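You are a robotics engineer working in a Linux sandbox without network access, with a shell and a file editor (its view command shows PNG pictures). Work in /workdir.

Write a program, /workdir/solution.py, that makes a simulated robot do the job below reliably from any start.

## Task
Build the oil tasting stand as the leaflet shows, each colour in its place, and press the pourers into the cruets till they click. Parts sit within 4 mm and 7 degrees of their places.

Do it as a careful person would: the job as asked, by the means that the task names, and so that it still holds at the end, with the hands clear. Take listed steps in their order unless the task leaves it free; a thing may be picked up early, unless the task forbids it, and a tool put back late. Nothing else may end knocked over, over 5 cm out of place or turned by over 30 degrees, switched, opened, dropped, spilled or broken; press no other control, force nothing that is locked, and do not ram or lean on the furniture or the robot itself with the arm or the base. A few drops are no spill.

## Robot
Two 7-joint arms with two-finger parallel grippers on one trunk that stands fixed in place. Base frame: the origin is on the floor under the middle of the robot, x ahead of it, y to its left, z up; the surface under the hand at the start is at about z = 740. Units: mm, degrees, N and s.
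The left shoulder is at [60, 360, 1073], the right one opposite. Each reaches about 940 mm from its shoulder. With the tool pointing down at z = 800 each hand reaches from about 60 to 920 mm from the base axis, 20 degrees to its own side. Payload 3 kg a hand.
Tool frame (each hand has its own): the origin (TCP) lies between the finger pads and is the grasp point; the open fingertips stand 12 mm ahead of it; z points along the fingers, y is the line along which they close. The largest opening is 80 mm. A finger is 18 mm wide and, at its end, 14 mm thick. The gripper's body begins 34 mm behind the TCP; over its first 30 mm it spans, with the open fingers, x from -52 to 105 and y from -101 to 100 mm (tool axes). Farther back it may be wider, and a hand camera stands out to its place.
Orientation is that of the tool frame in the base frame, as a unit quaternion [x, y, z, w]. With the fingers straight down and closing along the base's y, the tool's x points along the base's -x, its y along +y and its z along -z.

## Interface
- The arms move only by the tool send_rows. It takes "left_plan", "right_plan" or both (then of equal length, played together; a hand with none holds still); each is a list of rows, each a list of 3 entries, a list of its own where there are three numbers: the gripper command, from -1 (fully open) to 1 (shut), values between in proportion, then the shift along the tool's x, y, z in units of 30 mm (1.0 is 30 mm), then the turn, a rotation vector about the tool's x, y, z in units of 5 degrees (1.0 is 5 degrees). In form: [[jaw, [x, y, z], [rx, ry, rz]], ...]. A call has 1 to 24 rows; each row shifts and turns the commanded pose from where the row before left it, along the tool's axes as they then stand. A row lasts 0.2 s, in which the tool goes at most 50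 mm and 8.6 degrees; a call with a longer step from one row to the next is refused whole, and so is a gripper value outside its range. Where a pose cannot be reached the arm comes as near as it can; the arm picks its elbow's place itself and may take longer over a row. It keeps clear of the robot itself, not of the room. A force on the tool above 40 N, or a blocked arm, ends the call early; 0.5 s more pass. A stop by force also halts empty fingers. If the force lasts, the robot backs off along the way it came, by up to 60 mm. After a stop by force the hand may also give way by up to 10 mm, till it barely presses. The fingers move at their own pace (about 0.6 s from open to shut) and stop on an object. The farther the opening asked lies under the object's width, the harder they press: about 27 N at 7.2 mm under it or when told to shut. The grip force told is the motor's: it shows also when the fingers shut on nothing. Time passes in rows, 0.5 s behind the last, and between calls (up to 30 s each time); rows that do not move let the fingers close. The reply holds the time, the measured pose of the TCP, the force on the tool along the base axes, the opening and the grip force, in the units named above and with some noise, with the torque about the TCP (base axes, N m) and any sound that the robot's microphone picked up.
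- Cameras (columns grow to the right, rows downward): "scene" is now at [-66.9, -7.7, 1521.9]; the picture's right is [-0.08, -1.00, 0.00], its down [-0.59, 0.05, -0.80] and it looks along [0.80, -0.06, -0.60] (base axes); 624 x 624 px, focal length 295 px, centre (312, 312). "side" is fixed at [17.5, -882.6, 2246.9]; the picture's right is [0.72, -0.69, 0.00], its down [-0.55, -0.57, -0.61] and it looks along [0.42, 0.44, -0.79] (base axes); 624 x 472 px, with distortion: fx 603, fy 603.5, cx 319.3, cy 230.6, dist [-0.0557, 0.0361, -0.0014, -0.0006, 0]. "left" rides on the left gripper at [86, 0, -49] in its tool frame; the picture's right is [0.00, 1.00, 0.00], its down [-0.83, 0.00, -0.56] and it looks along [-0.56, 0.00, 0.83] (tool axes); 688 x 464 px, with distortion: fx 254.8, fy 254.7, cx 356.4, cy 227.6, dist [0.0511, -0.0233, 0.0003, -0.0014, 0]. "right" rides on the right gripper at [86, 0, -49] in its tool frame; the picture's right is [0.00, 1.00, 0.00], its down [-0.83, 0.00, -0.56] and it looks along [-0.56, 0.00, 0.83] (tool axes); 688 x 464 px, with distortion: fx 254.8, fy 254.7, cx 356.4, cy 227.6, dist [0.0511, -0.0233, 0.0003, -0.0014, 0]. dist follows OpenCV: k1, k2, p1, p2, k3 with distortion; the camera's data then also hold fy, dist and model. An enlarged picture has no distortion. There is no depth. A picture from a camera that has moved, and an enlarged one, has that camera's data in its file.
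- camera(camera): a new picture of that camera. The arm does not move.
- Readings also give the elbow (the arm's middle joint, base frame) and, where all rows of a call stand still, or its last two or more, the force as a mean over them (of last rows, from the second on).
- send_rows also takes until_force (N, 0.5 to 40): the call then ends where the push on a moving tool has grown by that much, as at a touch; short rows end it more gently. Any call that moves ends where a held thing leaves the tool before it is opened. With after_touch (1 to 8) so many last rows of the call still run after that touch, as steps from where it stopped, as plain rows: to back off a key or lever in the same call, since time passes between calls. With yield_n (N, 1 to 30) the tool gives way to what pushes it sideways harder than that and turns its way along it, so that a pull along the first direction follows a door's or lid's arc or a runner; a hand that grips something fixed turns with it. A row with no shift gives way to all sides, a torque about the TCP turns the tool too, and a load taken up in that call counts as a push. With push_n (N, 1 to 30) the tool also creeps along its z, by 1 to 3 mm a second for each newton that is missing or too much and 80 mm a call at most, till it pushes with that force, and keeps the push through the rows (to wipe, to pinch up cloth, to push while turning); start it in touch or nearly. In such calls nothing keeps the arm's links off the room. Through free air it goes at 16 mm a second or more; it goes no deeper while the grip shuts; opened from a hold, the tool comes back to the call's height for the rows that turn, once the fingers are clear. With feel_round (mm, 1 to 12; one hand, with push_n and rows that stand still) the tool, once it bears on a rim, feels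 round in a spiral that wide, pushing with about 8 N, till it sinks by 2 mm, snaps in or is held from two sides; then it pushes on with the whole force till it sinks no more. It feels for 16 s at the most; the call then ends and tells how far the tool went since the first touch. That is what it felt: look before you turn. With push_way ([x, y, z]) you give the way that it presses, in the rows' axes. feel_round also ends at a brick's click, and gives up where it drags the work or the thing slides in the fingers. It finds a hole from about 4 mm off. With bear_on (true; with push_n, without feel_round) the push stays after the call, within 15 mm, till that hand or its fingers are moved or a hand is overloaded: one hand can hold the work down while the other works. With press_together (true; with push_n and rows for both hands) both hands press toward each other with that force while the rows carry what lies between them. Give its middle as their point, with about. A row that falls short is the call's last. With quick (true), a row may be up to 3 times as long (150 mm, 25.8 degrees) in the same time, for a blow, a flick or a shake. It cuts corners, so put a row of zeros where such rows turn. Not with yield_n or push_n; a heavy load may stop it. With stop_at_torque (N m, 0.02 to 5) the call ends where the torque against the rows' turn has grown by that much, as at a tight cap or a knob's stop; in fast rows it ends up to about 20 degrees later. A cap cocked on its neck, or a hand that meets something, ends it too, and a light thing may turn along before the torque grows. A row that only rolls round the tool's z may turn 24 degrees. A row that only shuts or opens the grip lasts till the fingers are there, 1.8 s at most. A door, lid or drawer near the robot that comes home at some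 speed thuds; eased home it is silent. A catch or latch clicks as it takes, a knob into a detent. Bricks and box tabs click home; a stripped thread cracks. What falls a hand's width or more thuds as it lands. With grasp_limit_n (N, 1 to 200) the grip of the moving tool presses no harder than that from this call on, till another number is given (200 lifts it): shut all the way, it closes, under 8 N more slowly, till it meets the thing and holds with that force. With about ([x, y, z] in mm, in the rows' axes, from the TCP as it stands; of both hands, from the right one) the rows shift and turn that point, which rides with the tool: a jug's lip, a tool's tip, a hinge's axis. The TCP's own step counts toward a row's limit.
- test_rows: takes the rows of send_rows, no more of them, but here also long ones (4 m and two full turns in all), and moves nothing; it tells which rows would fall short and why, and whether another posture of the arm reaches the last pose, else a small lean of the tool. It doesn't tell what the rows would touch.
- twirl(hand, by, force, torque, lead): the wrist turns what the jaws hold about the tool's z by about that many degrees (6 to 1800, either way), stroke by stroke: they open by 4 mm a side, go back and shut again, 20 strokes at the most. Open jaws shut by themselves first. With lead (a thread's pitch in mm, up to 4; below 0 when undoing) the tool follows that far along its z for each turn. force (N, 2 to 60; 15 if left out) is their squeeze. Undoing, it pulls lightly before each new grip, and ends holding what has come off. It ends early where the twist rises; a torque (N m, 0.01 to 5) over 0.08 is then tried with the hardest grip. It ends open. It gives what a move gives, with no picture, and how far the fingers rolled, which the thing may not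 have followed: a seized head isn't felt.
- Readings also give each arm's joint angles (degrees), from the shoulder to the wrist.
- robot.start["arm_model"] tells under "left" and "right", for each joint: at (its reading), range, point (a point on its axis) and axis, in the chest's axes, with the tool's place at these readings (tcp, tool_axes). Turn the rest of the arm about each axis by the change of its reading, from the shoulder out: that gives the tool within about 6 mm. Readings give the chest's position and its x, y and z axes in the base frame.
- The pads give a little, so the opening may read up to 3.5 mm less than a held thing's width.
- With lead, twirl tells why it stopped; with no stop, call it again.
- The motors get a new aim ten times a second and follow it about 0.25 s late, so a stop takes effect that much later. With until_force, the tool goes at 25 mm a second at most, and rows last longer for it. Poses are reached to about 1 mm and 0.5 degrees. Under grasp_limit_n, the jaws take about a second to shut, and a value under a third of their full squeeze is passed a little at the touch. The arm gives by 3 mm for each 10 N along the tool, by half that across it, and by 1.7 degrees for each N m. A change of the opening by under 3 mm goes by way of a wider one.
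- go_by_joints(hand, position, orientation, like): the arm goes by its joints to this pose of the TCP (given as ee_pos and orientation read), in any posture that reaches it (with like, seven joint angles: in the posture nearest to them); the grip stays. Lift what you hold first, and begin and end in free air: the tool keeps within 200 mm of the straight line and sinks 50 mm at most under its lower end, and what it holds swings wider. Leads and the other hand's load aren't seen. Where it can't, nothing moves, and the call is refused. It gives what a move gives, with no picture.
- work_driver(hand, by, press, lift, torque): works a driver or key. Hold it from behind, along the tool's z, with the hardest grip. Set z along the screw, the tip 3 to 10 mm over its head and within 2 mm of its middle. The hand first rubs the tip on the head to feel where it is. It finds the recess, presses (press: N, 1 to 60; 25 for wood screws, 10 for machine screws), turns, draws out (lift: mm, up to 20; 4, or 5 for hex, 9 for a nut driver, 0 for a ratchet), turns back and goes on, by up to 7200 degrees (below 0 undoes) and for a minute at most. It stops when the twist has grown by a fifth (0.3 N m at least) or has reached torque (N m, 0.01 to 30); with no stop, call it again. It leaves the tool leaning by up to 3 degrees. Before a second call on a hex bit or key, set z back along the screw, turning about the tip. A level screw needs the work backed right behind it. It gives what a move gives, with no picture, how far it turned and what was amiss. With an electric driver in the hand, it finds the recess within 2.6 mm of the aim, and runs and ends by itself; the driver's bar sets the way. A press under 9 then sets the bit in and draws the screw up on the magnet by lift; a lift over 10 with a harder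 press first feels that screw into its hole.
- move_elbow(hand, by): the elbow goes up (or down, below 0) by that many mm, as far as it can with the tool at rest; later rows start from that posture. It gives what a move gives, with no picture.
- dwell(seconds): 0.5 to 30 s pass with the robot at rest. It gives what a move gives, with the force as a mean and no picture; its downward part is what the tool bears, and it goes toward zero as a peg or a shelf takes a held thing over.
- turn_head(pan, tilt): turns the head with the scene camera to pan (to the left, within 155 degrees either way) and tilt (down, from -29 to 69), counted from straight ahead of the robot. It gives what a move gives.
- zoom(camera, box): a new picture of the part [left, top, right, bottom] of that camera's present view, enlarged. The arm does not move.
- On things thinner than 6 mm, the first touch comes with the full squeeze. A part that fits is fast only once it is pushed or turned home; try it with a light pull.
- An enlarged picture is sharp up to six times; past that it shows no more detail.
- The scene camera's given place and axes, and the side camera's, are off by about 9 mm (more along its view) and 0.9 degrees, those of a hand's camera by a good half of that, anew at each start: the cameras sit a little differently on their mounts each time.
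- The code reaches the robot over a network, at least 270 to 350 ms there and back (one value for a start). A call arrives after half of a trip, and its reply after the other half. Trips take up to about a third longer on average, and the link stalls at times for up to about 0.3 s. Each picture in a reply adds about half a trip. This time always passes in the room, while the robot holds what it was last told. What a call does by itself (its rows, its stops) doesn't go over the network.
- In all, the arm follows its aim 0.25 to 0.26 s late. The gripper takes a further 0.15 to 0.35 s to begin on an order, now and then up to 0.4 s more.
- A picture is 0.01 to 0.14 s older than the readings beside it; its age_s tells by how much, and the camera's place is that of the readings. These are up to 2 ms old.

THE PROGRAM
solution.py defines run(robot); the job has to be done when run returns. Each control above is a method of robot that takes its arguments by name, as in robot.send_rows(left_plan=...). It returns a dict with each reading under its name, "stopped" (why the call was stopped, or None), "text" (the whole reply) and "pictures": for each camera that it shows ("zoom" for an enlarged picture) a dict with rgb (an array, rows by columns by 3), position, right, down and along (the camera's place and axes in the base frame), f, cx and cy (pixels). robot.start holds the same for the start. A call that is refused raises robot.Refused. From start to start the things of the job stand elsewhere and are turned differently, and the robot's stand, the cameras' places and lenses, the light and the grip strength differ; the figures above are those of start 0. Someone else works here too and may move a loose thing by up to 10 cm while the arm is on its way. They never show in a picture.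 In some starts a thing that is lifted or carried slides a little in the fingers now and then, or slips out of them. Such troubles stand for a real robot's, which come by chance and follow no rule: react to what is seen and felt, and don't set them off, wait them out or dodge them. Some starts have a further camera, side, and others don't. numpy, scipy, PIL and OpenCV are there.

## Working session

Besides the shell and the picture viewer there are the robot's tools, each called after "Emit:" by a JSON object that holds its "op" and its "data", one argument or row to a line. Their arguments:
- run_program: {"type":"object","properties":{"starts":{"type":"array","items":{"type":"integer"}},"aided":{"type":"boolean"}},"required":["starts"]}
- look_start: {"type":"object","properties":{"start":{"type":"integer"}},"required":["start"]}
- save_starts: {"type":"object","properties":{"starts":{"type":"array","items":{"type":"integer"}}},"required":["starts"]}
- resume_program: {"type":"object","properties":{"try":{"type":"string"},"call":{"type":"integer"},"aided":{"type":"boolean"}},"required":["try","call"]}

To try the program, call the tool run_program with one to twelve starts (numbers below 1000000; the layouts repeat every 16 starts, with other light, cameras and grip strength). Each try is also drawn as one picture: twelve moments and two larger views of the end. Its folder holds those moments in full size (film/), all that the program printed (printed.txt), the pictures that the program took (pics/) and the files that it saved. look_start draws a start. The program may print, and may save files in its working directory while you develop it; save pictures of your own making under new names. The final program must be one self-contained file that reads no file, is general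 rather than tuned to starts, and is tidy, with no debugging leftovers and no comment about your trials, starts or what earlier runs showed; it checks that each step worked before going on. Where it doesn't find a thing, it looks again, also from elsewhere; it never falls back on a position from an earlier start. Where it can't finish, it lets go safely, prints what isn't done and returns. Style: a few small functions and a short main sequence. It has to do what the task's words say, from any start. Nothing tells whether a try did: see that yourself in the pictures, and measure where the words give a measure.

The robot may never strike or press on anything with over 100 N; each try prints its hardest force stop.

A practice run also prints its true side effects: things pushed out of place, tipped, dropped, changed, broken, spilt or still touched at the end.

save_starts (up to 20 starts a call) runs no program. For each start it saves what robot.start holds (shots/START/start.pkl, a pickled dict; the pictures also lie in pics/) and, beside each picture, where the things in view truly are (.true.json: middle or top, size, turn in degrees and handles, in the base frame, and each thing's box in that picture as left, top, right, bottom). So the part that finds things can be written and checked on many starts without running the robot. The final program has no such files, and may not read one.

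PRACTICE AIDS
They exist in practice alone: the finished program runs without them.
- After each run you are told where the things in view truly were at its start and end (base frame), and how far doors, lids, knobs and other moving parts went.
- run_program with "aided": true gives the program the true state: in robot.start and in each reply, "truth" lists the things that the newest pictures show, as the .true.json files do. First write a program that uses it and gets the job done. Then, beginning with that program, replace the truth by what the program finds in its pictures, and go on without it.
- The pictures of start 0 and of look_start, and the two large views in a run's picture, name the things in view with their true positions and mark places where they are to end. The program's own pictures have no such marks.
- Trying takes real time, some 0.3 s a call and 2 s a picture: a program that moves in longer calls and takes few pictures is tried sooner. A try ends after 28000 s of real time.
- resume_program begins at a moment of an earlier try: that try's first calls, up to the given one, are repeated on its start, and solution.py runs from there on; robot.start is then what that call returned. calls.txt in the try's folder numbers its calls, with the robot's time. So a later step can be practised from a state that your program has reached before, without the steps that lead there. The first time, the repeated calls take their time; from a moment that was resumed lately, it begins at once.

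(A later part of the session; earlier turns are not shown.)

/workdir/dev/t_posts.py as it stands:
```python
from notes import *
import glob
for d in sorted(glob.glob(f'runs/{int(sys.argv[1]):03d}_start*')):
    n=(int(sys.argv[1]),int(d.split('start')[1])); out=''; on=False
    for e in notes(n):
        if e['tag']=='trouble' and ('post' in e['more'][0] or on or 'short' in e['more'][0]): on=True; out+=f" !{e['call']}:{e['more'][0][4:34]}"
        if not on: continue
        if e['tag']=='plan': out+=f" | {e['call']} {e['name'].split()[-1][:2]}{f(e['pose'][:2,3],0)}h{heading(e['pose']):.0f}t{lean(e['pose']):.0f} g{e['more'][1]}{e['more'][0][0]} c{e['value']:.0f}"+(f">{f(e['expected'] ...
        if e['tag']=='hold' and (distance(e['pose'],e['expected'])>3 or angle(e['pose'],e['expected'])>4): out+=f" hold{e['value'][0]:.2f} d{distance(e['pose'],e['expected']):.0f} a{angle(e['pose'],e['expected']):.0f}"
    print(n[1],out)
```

Emit:
{"op": "run_program", "data": {
  "starts": [826,829,830,831,833,838],
  "aided": true
}}

```text
start 826: the program ran to its end; ended at 1891 s after 900 calls; force stops 0; side effects: none; picture: runs/033_start826/film.png
truly, at the start (base frame, mm): oak post middle [844.0, 186.0, 782.0], turned -75.0 degrees; oak post middle [825.0, -269.0, 782.0], turned -88.0 degrees; cruet rail middle [875.0, -50.0, 757.0], turned -90.0 degrees; lemon oil cruet middle [920.0, 263.0, 797.0], turned -91.0 degrees; dipping dish middle [739.0, -302.0, 755.0], turned -78.0 degrees; lemon tile middle [740.0, -465.0, 765.0], turned -90.0 degrees; basil oil cruet middle [753.0, 243.0, 797.0], turned -103.0 degrees; dipping dish middle [581.0, -196.0, 755.0], turned -80.0 degrees; basil tile middle [640.0, -465.0, 765.0], turned -90.0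 degrees; chilli oil cruet middle [901.0, 336.0, 797.0], turned -118.0 degrees; dipping dish middle [617.0, -290.0, 755.0], turned -83.0 degrees; chilli tile middle [790.0, -465.0, 765.0], turned -90.0 degrees; garlic oil cruet middle [635.0, 399.0, 797.0], turned -99.0 degrees; dipping dish middle [610.0, -375.0, 755.0], turned -98.0 degrees; garlic tile middle [690.0, -465.0, 765.0], turned -90.0 degrees; tasting sign middle [865.0, -385.0, 855.0], turned -90.0 degrees
truly, at the end (base frame, mm): oak post middle [756.0, -206.0, 793.0], turned -90.0 degrees; oak post middle [756.0, 106.0, 792.0], turned -90.0 degrees; cruet rail middle [757.0, -50.0, 821.0], turned -90.0 degrees; lemon oil cruet middle [756.0, 51.0, 821.0], turned -106.0 degrees; dipping dish middle [687.0, 52.0, 765.0], turned -53.0 degrees; lemon tile middle [640.0, 52.0, 770.0], turned -90.0 degrees; basil oil cruet middle [757.0, -17.0, 821.0], turned -119.0 degrees; dipping dish middle [686.0, -17.0, 765.0], turned -50.0 degrees; basil tile middle [640.0, -16.0, 770.0], turned -90.0 degrees; chilli oil cruet middle [757.0, -85.0, 821.0], turned -149.0 degrees; dipping dish middle [686.0, -83.0, 765.0], turned -53.0 degrees; chilli tile middle [639.0, -83.0, 770.0], turned -90.0 degrees; garlic oil cruet middle [758.0, -152.0, 821.0], turned 52.0 degrees; dipping dish middle [686.0, -152.0, 765.0], turned -84.0 degrees; garlic tile middle [639.0, -152.0, 770.0], turned -90.0 degrees; tasting sign middle [865.0, -385.0, 855.0], turned -90.0 degrees
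drops {'cruet': 0, 'pourer': 1}
TOPPLE -1 201 [ 826. -269.  740.]
Trouble: the oak post is no longer in the fingers.
Trouble: the right arm falls short.
DROP blue cruet 386 [728. -34. 850.]
Trouble: the blue cruet is no longer in the fingers.
Trouble: the blue cruet does not go in.
DROP steel pourer 762 [749. -61. 917.]
Trouble: the steel pourer is no longer in the fingers.
Trouble: the fingers did not close on the steel pourer.
Trouble: the fingers did not close on the steel pourer.
Trouble: the fingers did not close on the steel pourer.
Trouble: the fingers did not close on the steel pourer.
Trouble: the fingers did not close on the steel pourer.
FAILED the pourer step cannot be finished
Giving up: the pourer step cannot be finished.
Not done: steel pourer, steel pourer, steel pourer, slate sign.
calls 901 robot time 1890.9 cpu 450

start 829: the program ran to its end; ended at 572 s after 282 calls; force stops 0; side effects: none; picture: runs/033_start829/film.png
truly, at the start (base frame, mm): oak post middle [836.0, 222.0, 782.0], turned -115.0 degrees; oak post middle [890.0, -283.0, 782.0], turned -96.0 degrees; cruet rail middle [881.0, -44.0, 757.0], turned -86.0 degrees; lemon oil cruet middle [944.0, 206.0, 797.0], turned -86.0 degrees; dipping dish middle [786.0, -312.0, 755.0], turned -78.0 degrees; lemon tile middle [740.0, -465.0, 765.0], turned -90.0 degrees; basil oil cruet middle [684.0, 248.0, 797.0], turned -115.0 degrees; dipping dish middle [683.0, -294.0, 755.0], turned -104.0 degrees; basil tile middle [640.0, -465.0, 765.0], turned -90.0 degrees; chilli oil cruet middle [814.0, 281.0, 797.0], turned -77.0 degrees; dipping dish middle [583.0, -303.0, 755.0], turned -73.0 degrees; chilli tile middle [790.0, -465.0, 765.0], turned -90.0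 degrees; garlic oil cruet middle [665.0, 371.0, 797.0], turned -82.0 degrees; dipping dish middle [706.0, -391.0, 755.0], turned -76.0 degrees; garlic tile middle [690.0, -465.0, 765.0], turned -90.0 degrees; tasting sign middle [865.0, -385.0, 855.0], turned -90.0 degrees
truly, at the end (base frame, mm): oak post middle [855.0, 264.0, 752.0], turned -115.0 degrees; oak post middle [756.0, -206.0, 792.0], turned -90.0 degrees; cruet rail middle [881.0, -44.0, 757.0], turned -86.0 degrees; lemon oil cruet middle [944.0, 206.0, 797.0], turned -86.0 degrees; dipping dish middle [686.0, 52.0, 765.0], turned -47.0 degrees; lemon tile middle [638.0, 52.0, 770.0], turned -90.0 degrees; basil oil cruet middle [684.0, 248.0, 797.0], turned -115.0 degrees; dipping dish middle [684.0, -16.0, 765.0], turned -74.0 degrees; basil tile middle [639.0, -16.0, 770.0], turned -90.0 degrees; chilli oil cruet middle [746.0, 388.0, 797.0], turned -62.0 degrees; dipping dish middle [686.0, -84.0, 765.0], turned -43.0 degrees; chilli tile middle [639.0, -85.0, 770.0], turned -90.0 degrees; garlic oil cruet middle [665.0, 371.0, 797.0], turned -82.0 degrees; dipping dish middle [685.0, -152.0, 765.0], turned -15.0 degrees; garlic tile middle [640.0, -152.0, 770.0], turned -90.0 degrees; tasting sign middle [865.0, -385.0, 855.0], turned -90.0 degrees
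drops {'cruet': 3}
TOPPLE 1 215 [836. 221. 740.]
Trouble: the oak post is no longer in the fingers.
Giving up: -1.0499999999999998 is not a number from -1 to 1.
The hands stay where they are: -1.0499999999999998 is not a number from -1 to 1.
Not done: oak post, oak rail, yellow cruet, green cruet, red cruet, blue cruet, steel pourer, steel pourer, steel pourer, steel pourer, slate sign.
calls 281 robot time 558.5 cpu 142

start 830: the program ran to its end; ended at 1181 s after 637 calls; force stops 0; side effects: none; picture: runs/033_start830/film.png
truly, at the start (base frame, mm): oak post middle [840.0, 202.0, 782.0], turned -89.0 degrees; oak post middle [820.0, -355.0, 782.0], turned -93.0 degrees; cruet rail middle [872.0, -62.0, 757.0], turned -89.0 degrees; lemon oil cruet middle [929.0, 295.0, 797.0], turned -62.0 degrees; dipping dish middle [743.0, -290.0, 755.0], turned -108.0 degrees; lemon tile middle [740.0, -465.0, 765.0], turned -90.0 degrees; basil oil cruet middle [754.0, 259.0, 797.0], turned -53.0 degrees; dipping dish middle [601.0, -292.0, 755.0], turned -89.0 degrees; basil tile middle [640.0, -465.0, 765.0], turned -90.0 degrees; chilli oil cruet middle [896.0, 387.0, 797.0], turned -76.0 degrees; dipping dish middle [731.0, -366.0, 755.0], turned -107.0 degrees; chilli tile middle [790.0, -465.0, 765.0], turned -90.0 degrees; garlic oil cruet middle [717.0, 338.0, 797.0], turned -104.0 degrees; dipping dish middle [597.0, -385.0, 755.0], turned -58.0 degrees; garlic tile middle [690.0, -465.0, 765.0], turned -90.0 degrees; tasting sign middle [865.0, -385.0, 855.0], turned -90.0 degrees
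truly, at the end (base frame, mm): oak post middle [757.0, 104.0, 792.0], turned -90.0 degrees; oak post middle [755.0, -209.0, 792.0], turned -90.0 degrees; cruet rail middle [756.0, -53.0, 821.0], turned -90.0 degrees; lemon oil cruet middle [755.0, 48.0, 821.0], turned -78.0 degrees; dipping dish middle [687.0, 50.0, 765.0], turned -78.0 degrees; lemon tile middle [641.0, 50.0, 770.0], turned -91.0 degrees; basil oil cruet middle [757.0, -20.0, 821.0], turned -68.0 degrees; dipping dish middle [687.0, -19.0, 765.0], turned -59.0 degrees; basil tile middle [640.0, -18.0, 770.0], turned -90.0 degrees; chilli oil cruet middle [756.0, -87.0, 821.0], turned -108.0 degrees; dipping dish middle [686.0, -85.0, 765.0], turned -32.0 degrees; chilli tile middle [640.0, -85.0, 770.0], turned -90.0 degrees; garlic oil cruet middle [754.0, -154.0, 821.0], turned -150.0 degrees; dipping dish middle [686.0, -155.0, 765.0], turned -27.0 degrees; garlic tile middle [640.0, -153.0, 770.0], turned -90.0 degrees; tasting sign middle [799.0, -52.0, 860.0], turned -90.0 degrees
drops {'tile': 1, 'dish': 0}
DROP red tile 64 [ 685. -298.  815.]
Trouble: the red tile is no longer in the fingers.
DROP blue dish 191 [ 682. -153.  778.]
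Trouble: the blue dish is no longer in the fingers.
TOPPLE -1 338 [ 819. -355.  741.]
Trouble: the oak post is no longer in the fingers.
The stand is built.
calls 638 robot time 1181.0 cpu 186

start 831: the program ran to its end; ended at 1567 s after 686 calls; force stops 0; side effects: none; picture: runs/033_start831/film.png
truly, at the start (base frame, mm): oak post middle [800.0, 250.0, 782.0], turned -99.0 degrees; oak post middle [845.0, -287.0, 782.0], turned -114.0 degrees; cruet rail middle [881.0, -47.0, 757.0], turned -92.0 degrees; lemon oil cruet middle [859.0, 250.0, 797.0], turned -67.0 degrees; dipping dish middle [702.0, -306.0, 755.0], turned -98.0 degrees; lemon tile middle [740.0, -465.0, 765.0], turned -90.0 degrees; basil oil cruet middle [656.0, 247.0, 797.0], turned -89.0 degrees; dipping dish middle [605.0, -298.0, 755.0], turned -90.0 degrees; basil tile middle [640.0, -465.0, 765.0], turned -90.0 degrees; chilli oil cruet middle [877.0, 370.0, 797.0], turned -116.0 degrees; dipping dish middle [787.0, -395.0, 755.0], turned -102.0 degrees; chilli tile middle [790.0, -465.0, 765.0], turned -90.0 degrees; garlic oil cruet middle [696.0, 383.0, 797.0], turned -70.0 degrees; dipping dish middle [670.0, -382.0, 755.0], turned -109.0 degrees; garlic tile middle [690.0, -465.0, 765.0], turned -90.0 degrees; tasting sign middle [865.0, -385.0, 855.0], turned -90.0 degrees
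truly, at the end (base frame, mm): oak post middle [835.0, 244.0, 782.0], turned -97.0 degrees; oak post middle [755.0, -206.0, 792.0], turned -90.0 degrees; cruet rail middle [881.0, -47.0, 757.0], turned -92.0 degrees; lemon oil cruet middle [870.0, 249.0, 797.0], turned -68.0 degrees; dipping dish middle [686.0, 51.0, 765.0], turned -80.0 degrees; lemon tile middle [639.0, 51.0, 770.0], turned -90.0 degrees; basil oil cruet middle [656.0, 247.0, 797.0], turned -89.0 degrees; dipping dish middle [685.0, -17.0, 765.0], turned -53.0 degrees; basil tile middle [639.0, -17.0, 770.0], turned -90.0 degrees; chilli oil cruet middle [877.0, 370.0, 797.0], turned -116.0 degrees; dipping dish middle [685.0, -84.0, 765.0], turned -162.0 degrees; chilli tile middle [569.0, -356.0, 743.0], turned 121.0 degrees; garlic oil cruet middle [696.0, 383.0, 797.0], turned -70.0 degrees; dipping dish middle [684.0, -151.0, 765.0], turned -92.0 degrees; garlic tile middle [638.0, -152.0, 770.0], turned -90.0 degrees; tasting sign middle [865.0, -385.0, 855.0], turned -90.0 degrees
drops {'tile': 1, 'dish': 3}
DROP red tile 67 [ 659. -181.  813.]
Trouble: the red tile is no longer in the fingers.
Trouble: the right arm falls short.
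Trouble: the right arm falls short.
FAILED the tile step cannot be finished
DROP blue dish 455 [ 676. -291.  809.]
Trouble: the blue dish is no longer in the fingers.
TOPPLE 1 588 [800. 251. 739.]
Trouble: the oak post is no longer in the fingers.
Trouble: the oak post is not where it was.
Trouble: the oak post is not where it was.
Trouble: the oak post is not where it was.
Trouble: the oak post is not where it was.
Trouble: the oak post is not where it was.
FAILED the post step cannot be finished
Giving up: the post step cannot be finished.
Not done: oak post, oak rail, yellow cruet, green cruet, red cruet, blue cruet, steel pourer, steel pourer, steel pourer, steel pourer, slate sign.
calls 687 robot time 1567.1 cpu 441

start 833: the program ran to its end; ended at 1512 s after 842 calls; force stops 0; side effects: none; picture: runs/033_start833/film.png
truly, at the start (base frame, mm): oak post middle [850.0, 166.0, 782.0], turned -103.0 degrees; oak post middle [878.0, -246.0, 782.0], turned -80.0 degrees; cruet rail middle [884.0, -43.0, 757.0], turned -90.0 degrees; lemon oil cruet middle [845.0, 260.0, 797.0], turned -126.0 degrees; dipping dish middle [725.0, -288.0, 755.0], turned -111.0 degrees; lemon tile middle [740.0, -465.0, 765.0], turned -90.0 degrees; basil oil cruet middle [678.0, 304.0, 797.0], turned -60.0 degrees; dipping dish middle [622.0, -293.0, 755.0], turned -72.0 degrees; basil tile middle [640.0, -465.0, 765.0], turned -90.0 degrees; chilli oil cruet middle [833.0, 365.0, 797.0], turned -77.0 degrees; dipping dish middle [727.0, -380.0, 755.0], turned -89.0 degrees; chilli tile middle [790.0, -465.0, 765.0], turned -90.0 degrees; garlic oil cruet middle [712.0, 412.0, 797.0], turned -67.0 degrees; dipping dish middle [639.0, -378.0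, 755.0], turned -104.0 degrees; garlic tile middle [690.0, -465.0, 765.0], turned -90.0 degrees; tasting sign middle [865.0, -385.0, 855.0], turned -90.0 degrees
truly, at the end (base frame, mm): oak post middle [751.0, 149.0, 793.0], turned -88.0 degrees; oak post middle [762.0, -163.0, 793.0], turned -88.0 degrees; cruet rail middle [756.0, -5.0, 822.0], turned -88.0 degrees; lemon oil cruet middle [752.0, 98.0, 822.0], turned -141.0 degrees; dipping dish middle [683.0, 91.0, 765.0], turned -13.0 degrees; lemon tile middle [637.0, 89.0, 770.0], turned -88.0 degrees; basil oil cruet middle [755.0, 28.0, 822.0], turned -77.0 degrees; dipping dish middle [686.0, 23.0, 765.0], turned -41.0 degrees; basil tile middle [640.0, 21.0, 770.0], turned -88.0 degrees; chilli oil cruet middle [757.0, -38.0, 822.0], turned -108.0 degrees; dipping dish middle [688.0, -45.0, 765.0], turned -28.0 degrees; chilli tile middle [642.0, -47.0, 770.0], turned -88.0 degrees; garlic oil cruet middle [759.0, -106.0, 821.0], turned -109.0 degrees; dipping dish middle [691.0, -113.0, 765.0], turned -71.0 degrees; garlic tile middle [644.0, -115.0, 770.0], turned -88.0 degrees; tasting sign middle [865.0, -385.0, 855.0], turned -90.0 degrees
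drops {'tile': 1, 'dish': 3, 'cruet': 1, 'pourer': 2}
DROP red tile 71 [638. -83. 775.]
Trouble: the red tile is no longer in the fingers.
DROP yellow dish 248 [ 710. -167.  808.]
Trouble: the yellow dish is no longer in the fingers.
TOPPLE -1 314 [ 879. -246.  739.]
Trouble: the oak post is no longer in the fingers.
DROP red cruet 466 [818. 274. 870.]
Trouble: the red cruet is no longer in the fingers.
DROP steel pourer 627 [755. -17. 904.]
Trouble: the steel pourer is no longer in the fingers.
Trouble: the left arm falls short.
Trouble: the left arm falls short.
Trouble: the left arm falls short.
Trouble: the left arm falls short.
Trouble: the left arm falls short.
FAILED the pourer step cannot be finished
Giving up: the pourer step cannot be finished.
Not done: steel pourer, steel pourer, slate sign.
calls 843 robot time 1511.6 cpu 434

start 838: the program ran to its end; ended at 1326 s after 624 calls; force stops 0; side effects: none; picture: runs/033_start838/film.png
truly, at the start (base frame, mm): oak post middle [802.0, 264.0, 782.0], turned -64.0 degrees; oak post middle [830.0, -263.0, 782.0], turned -115.0 degrees; cruet rail middle [875.0, -53.0, 757.0], turned -91.0 degrees; lemon oil cruet middle [899.0, 251.0, 797.0], turned -74.0 degrees; dipping dish middle [734.0, -291.0, 755.0], turned -119.0 degrees; lemon tile middle [740.0, -465.0, 765.0], turned -90.0 degrees; basil oil cruet middle [746.0, 289.0, 797.0], turned -93.0 degrees; dipping dish middle [578.0, -210.0, 755.0], turned -84.0 degrees; basil tile middle [640.0, -465.0, 765.0], turned -90.0 degrees; chilli oil cruet middle [960.0, 350.0, 797.0], turned -101.0 degrees; dipping dish middle [717.0, -373.0, 755.0], turned -90.0 degrees; chilli tile middle [790.0, -465.0, 765.0], turned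 -90.0 degrees; garlic oil cruet middle [823.0, 398.0, 797.0], turned -70.0 degrees; dipping dish middle [612.0, -359.0, 755.0], turned -94.0 degrees; garlic tile middle [690.0, -465.0, 765.0], turned -90.0 degrees; tasting sign middle [865.0, -385.0, 855.0], turned -90.0 degrees
truly, at the end (base frame, mm): oak post middle [754.0, 106.0, 792.0], turned -90.0 degrees; oak post middle [755.0, -206.0, 792.0], turned 0.0 degrees; cruet rail middle [754.0, -50.0, 821.0], turned -90.0 degrees; lemon oil cruet middle [756.0, 52.0, 821.0], turned -84.0 degrees; dipping dish middle [685.0, 52.0, 765.0], turned -89.0 degrees; lemon tile middle [639.0, 51.0, 770.0], turned -89.0 degrees; basil oil cruet middle [754.0, -16.0, 821.0], turned -107.0 degrees; dipping dish middle [684.0, -16.0, 765.0], turned -53.0 degrees; basil tile middle [638.0, -16.0, 770.0], turned -90.0 degrees; chilli oil cruet middle [753.0, -83.0, 821.0], turned -131.0 degrees; dipping dish middle [685.0, -84.0, 765.0], turned -60.0 degrees; chilli tile middle [639.0, -85.0, 770.0], turned -91.0 degrees; garlic oil cruet middle [754.0, -152.0, 821.0], turned -115.0 degrees; dipping dish middle [684.0, -153.0, 765.0], turned -78.0 degrees; garlic tile middle [638.0, -153.0, 770.0], turned -90.0 degrees; tasting sign middle [865.0, -385.0, 855.0], turned -90.0 degrees
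drops {'pourer': 1}
TOPPLE -1 212 [ 830. -263.  739.]
Trouble: the oak post is no longer in the fingers.
Trouble: the oak post is no longer in the fingers.
Trouble: the right arm falls short.
Trouble: the yellow cruet is no longer in the fingers.
DROP steel pourer 557 [753. -84. 903.]
Trouble: the steel pourer is no longer in the fingers.
Trouble: no pourer can be found and reached.
Trouble: no pourer can be found and reached.
FAILED the pourer step cannot be finished
Giving up: the pourer step cannot be finished.
Not done: steel pourer, slate sign.
calls 625 robot time 1326.1 cpu 373
```

```bash
cd /workdir; cp runs/final_031.py solution.py; export OMP_NUM_THREADS=1 OPENBLAS_NUM_THREADS=1; python3 dev/t_posts.py 33 | cut -c1-620
```

```text
826  !202:oak post is no longer in the f | 215 po(829 -269)h2t90 g4r c12>(606 -283)t90 | 235 po(606 -283)h-150t90 g2r c6 !258:right arm falls short | 271 po(609 -282)h-150t92 g2r c7 | 303 po(845 186)h13t0 g1l c8>(675 256)t0 | 323 po(675 256)h-0t0 g0r c6 | 342 ra(875 -51)h-0t0 g1r c8 hold0.67 d3 a13 | 376 cr(636 399)h-0t0 g0l c0 !388:blue cruet is no longer in the | 402 cr(625 48)h-173t105 g1r c8 | 408 cr(624 48)h-172t109 g1r c8 | 412 cr(622 48)h-172t116 g1r c9 hold0.53 d8 a4 !602:blue cruet does not go in | 618 cr(628 48)h-174t116 g1r c9 hold0.45 d45 a26 | 652 cr(903 335)h-0t0 g0l c0 | 674 cr(754 243)h-0t0 g0l c0
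829  !216:oak post is no longer in the f | 229 po(890 -283)h-4t0 g1r c10>(885 -283)t0 | 246 po(885 -283)h-20t0 g0r c1 | 263 cr(814 281)h-0t0 g0l c6>(745 386)t0 | 280 po(837 226)h64t90 g10l c15>(570 163)t90
830  !339:oak post is no longer in the f | 354 po(820 -355)h-4t0 g0r c5 | 373 po(839 201)h4t0 g0l c1 | 391 ra(871 -62)h1t0 g1r c7 hold0.73 d3 a8 | 425 cr(717 338)h-0t0 g0l c1 | 447 cr(898 388)h-0t0 g0l c0 | 469 cr(753 259)h-0t0 g0l c0 | 490 cr(929 294)h-0t0 g0l c1 | 525 po(608 190)h-0t0 g0r c2 | 549 po(664 190)h-0t0 g0r c3 | 580 po(720 189)h-0t0 g0l c2 | 598 po(776 189)h-0t0 g0l c4 | 616 si(862 -385)h0t0 g9r c16
831  !213:right arm falls short | 226 di(790 -392)h-0t0 g0r c13>(605 -287)t0 | 231 di(790 -392)h-0t0 g0r c14>(605 -287)t0 | 236 di(790 -392)h-0t0 g0r c13>(605 -287)t0 | 241 di(790 -392)h-0t0 g1r c14>(605 -287)t0 | 257 ti(736 -415)h-31t81 g5r c17>(587 -405)t90 | 262 ti(737 -415)h-33t78 g5r c17>(587 -405)t90 | 283 ti(587 -405)h-150t90 g2r c14>(691 -465)t0 !301:right arm falls short | 319 ti(681 -470)h-12t90 g2r c13>(791 -465)t0 | 343 ti(791 -465)h0t0 g1r c5 | 347 ti(791 -465)h-180t180 g12r c18>(587 -351)t90 | 366 ti(587 -351)h-150t90 g2r c14>(791 -465)t0 | 370 ti(551 -367)h29t90 g4r c10>(590 -367)t90 | 393 ti(590 -
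833  !315:oak post is no longer in the f | 326 po(918 -241)h9t0 g1r c11>(885 -276)t0 | 342 po(885 -276)h-20t0 g0r c1 | 359 po(851 166)h-11t0 g1l c11>(850 166)t0 | 376 po(850 166)h20t0 g0l c1 hold0.57 d19 a4 | 399 ra(884 -43)h-0t0 g1r c9 hold0.67 d3 a13 | 434 cr(713 413)h-0t0 g0l c0 | 456 cr(834 366)h-0t0 g0l c0 !468:red cruet is no longer in the  | 482 cr(830 342)h-0t0 g0l c0 | 506 cr(679 305)h-0t0 g0l c0 | 527 cr(845 260)h-0t0 g0l c0 | 561 po(609 190)h-0t0 g0r c2 | 587 po(665 190)h-0t0 g0r c3 | 618 po(721 190)h-0t0 g0l c2 !631:steel pourer is no longer in t | 667 po(777 190)h-0t0 g0l c17 !671:left arm falls shor
838  !213:oak post is no longer in the f | 225 po(836 -266)h-24t90 g6r c11>(606 -315)t90 | 247 po(606 -315)h-150t90 g2r c6 !264:oak post is no longer in the f | 282 po(689 -333)h-153t90 g2r c14>(675 -333)t0 !300:right arm falls short | 313 po(669 -330)h-8t1 g0r c0 | 332 po(801 264)h25t0 g0l c9 | 360 ra(874 -53)h-1t0 g1r c7 hold0.62 d2 a11 hold0.59 d6 a0 | 403 cr(822 399)h-0t0 g0l c0 | 424 cr(959 352)h-0t0 g0l c4 | 446 cr(744 289)h-0t0 g0l c0 | 468 cr(899 251)h-0t0 g0l c0 !477:yellow cruet is no longer in t | 490 cr(897 248)h-0t0 g0l c0 | 524 po(607 189)h-0t0 g0r c2 | 548 po(663 189)h-0t0 g0r c3 !559:steel pourer 
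```

```bash
cd /workdir; cmp solution.py runs/final_031.py && echo "solution.py = final_031"
```

```text
solution.py = final_031
```

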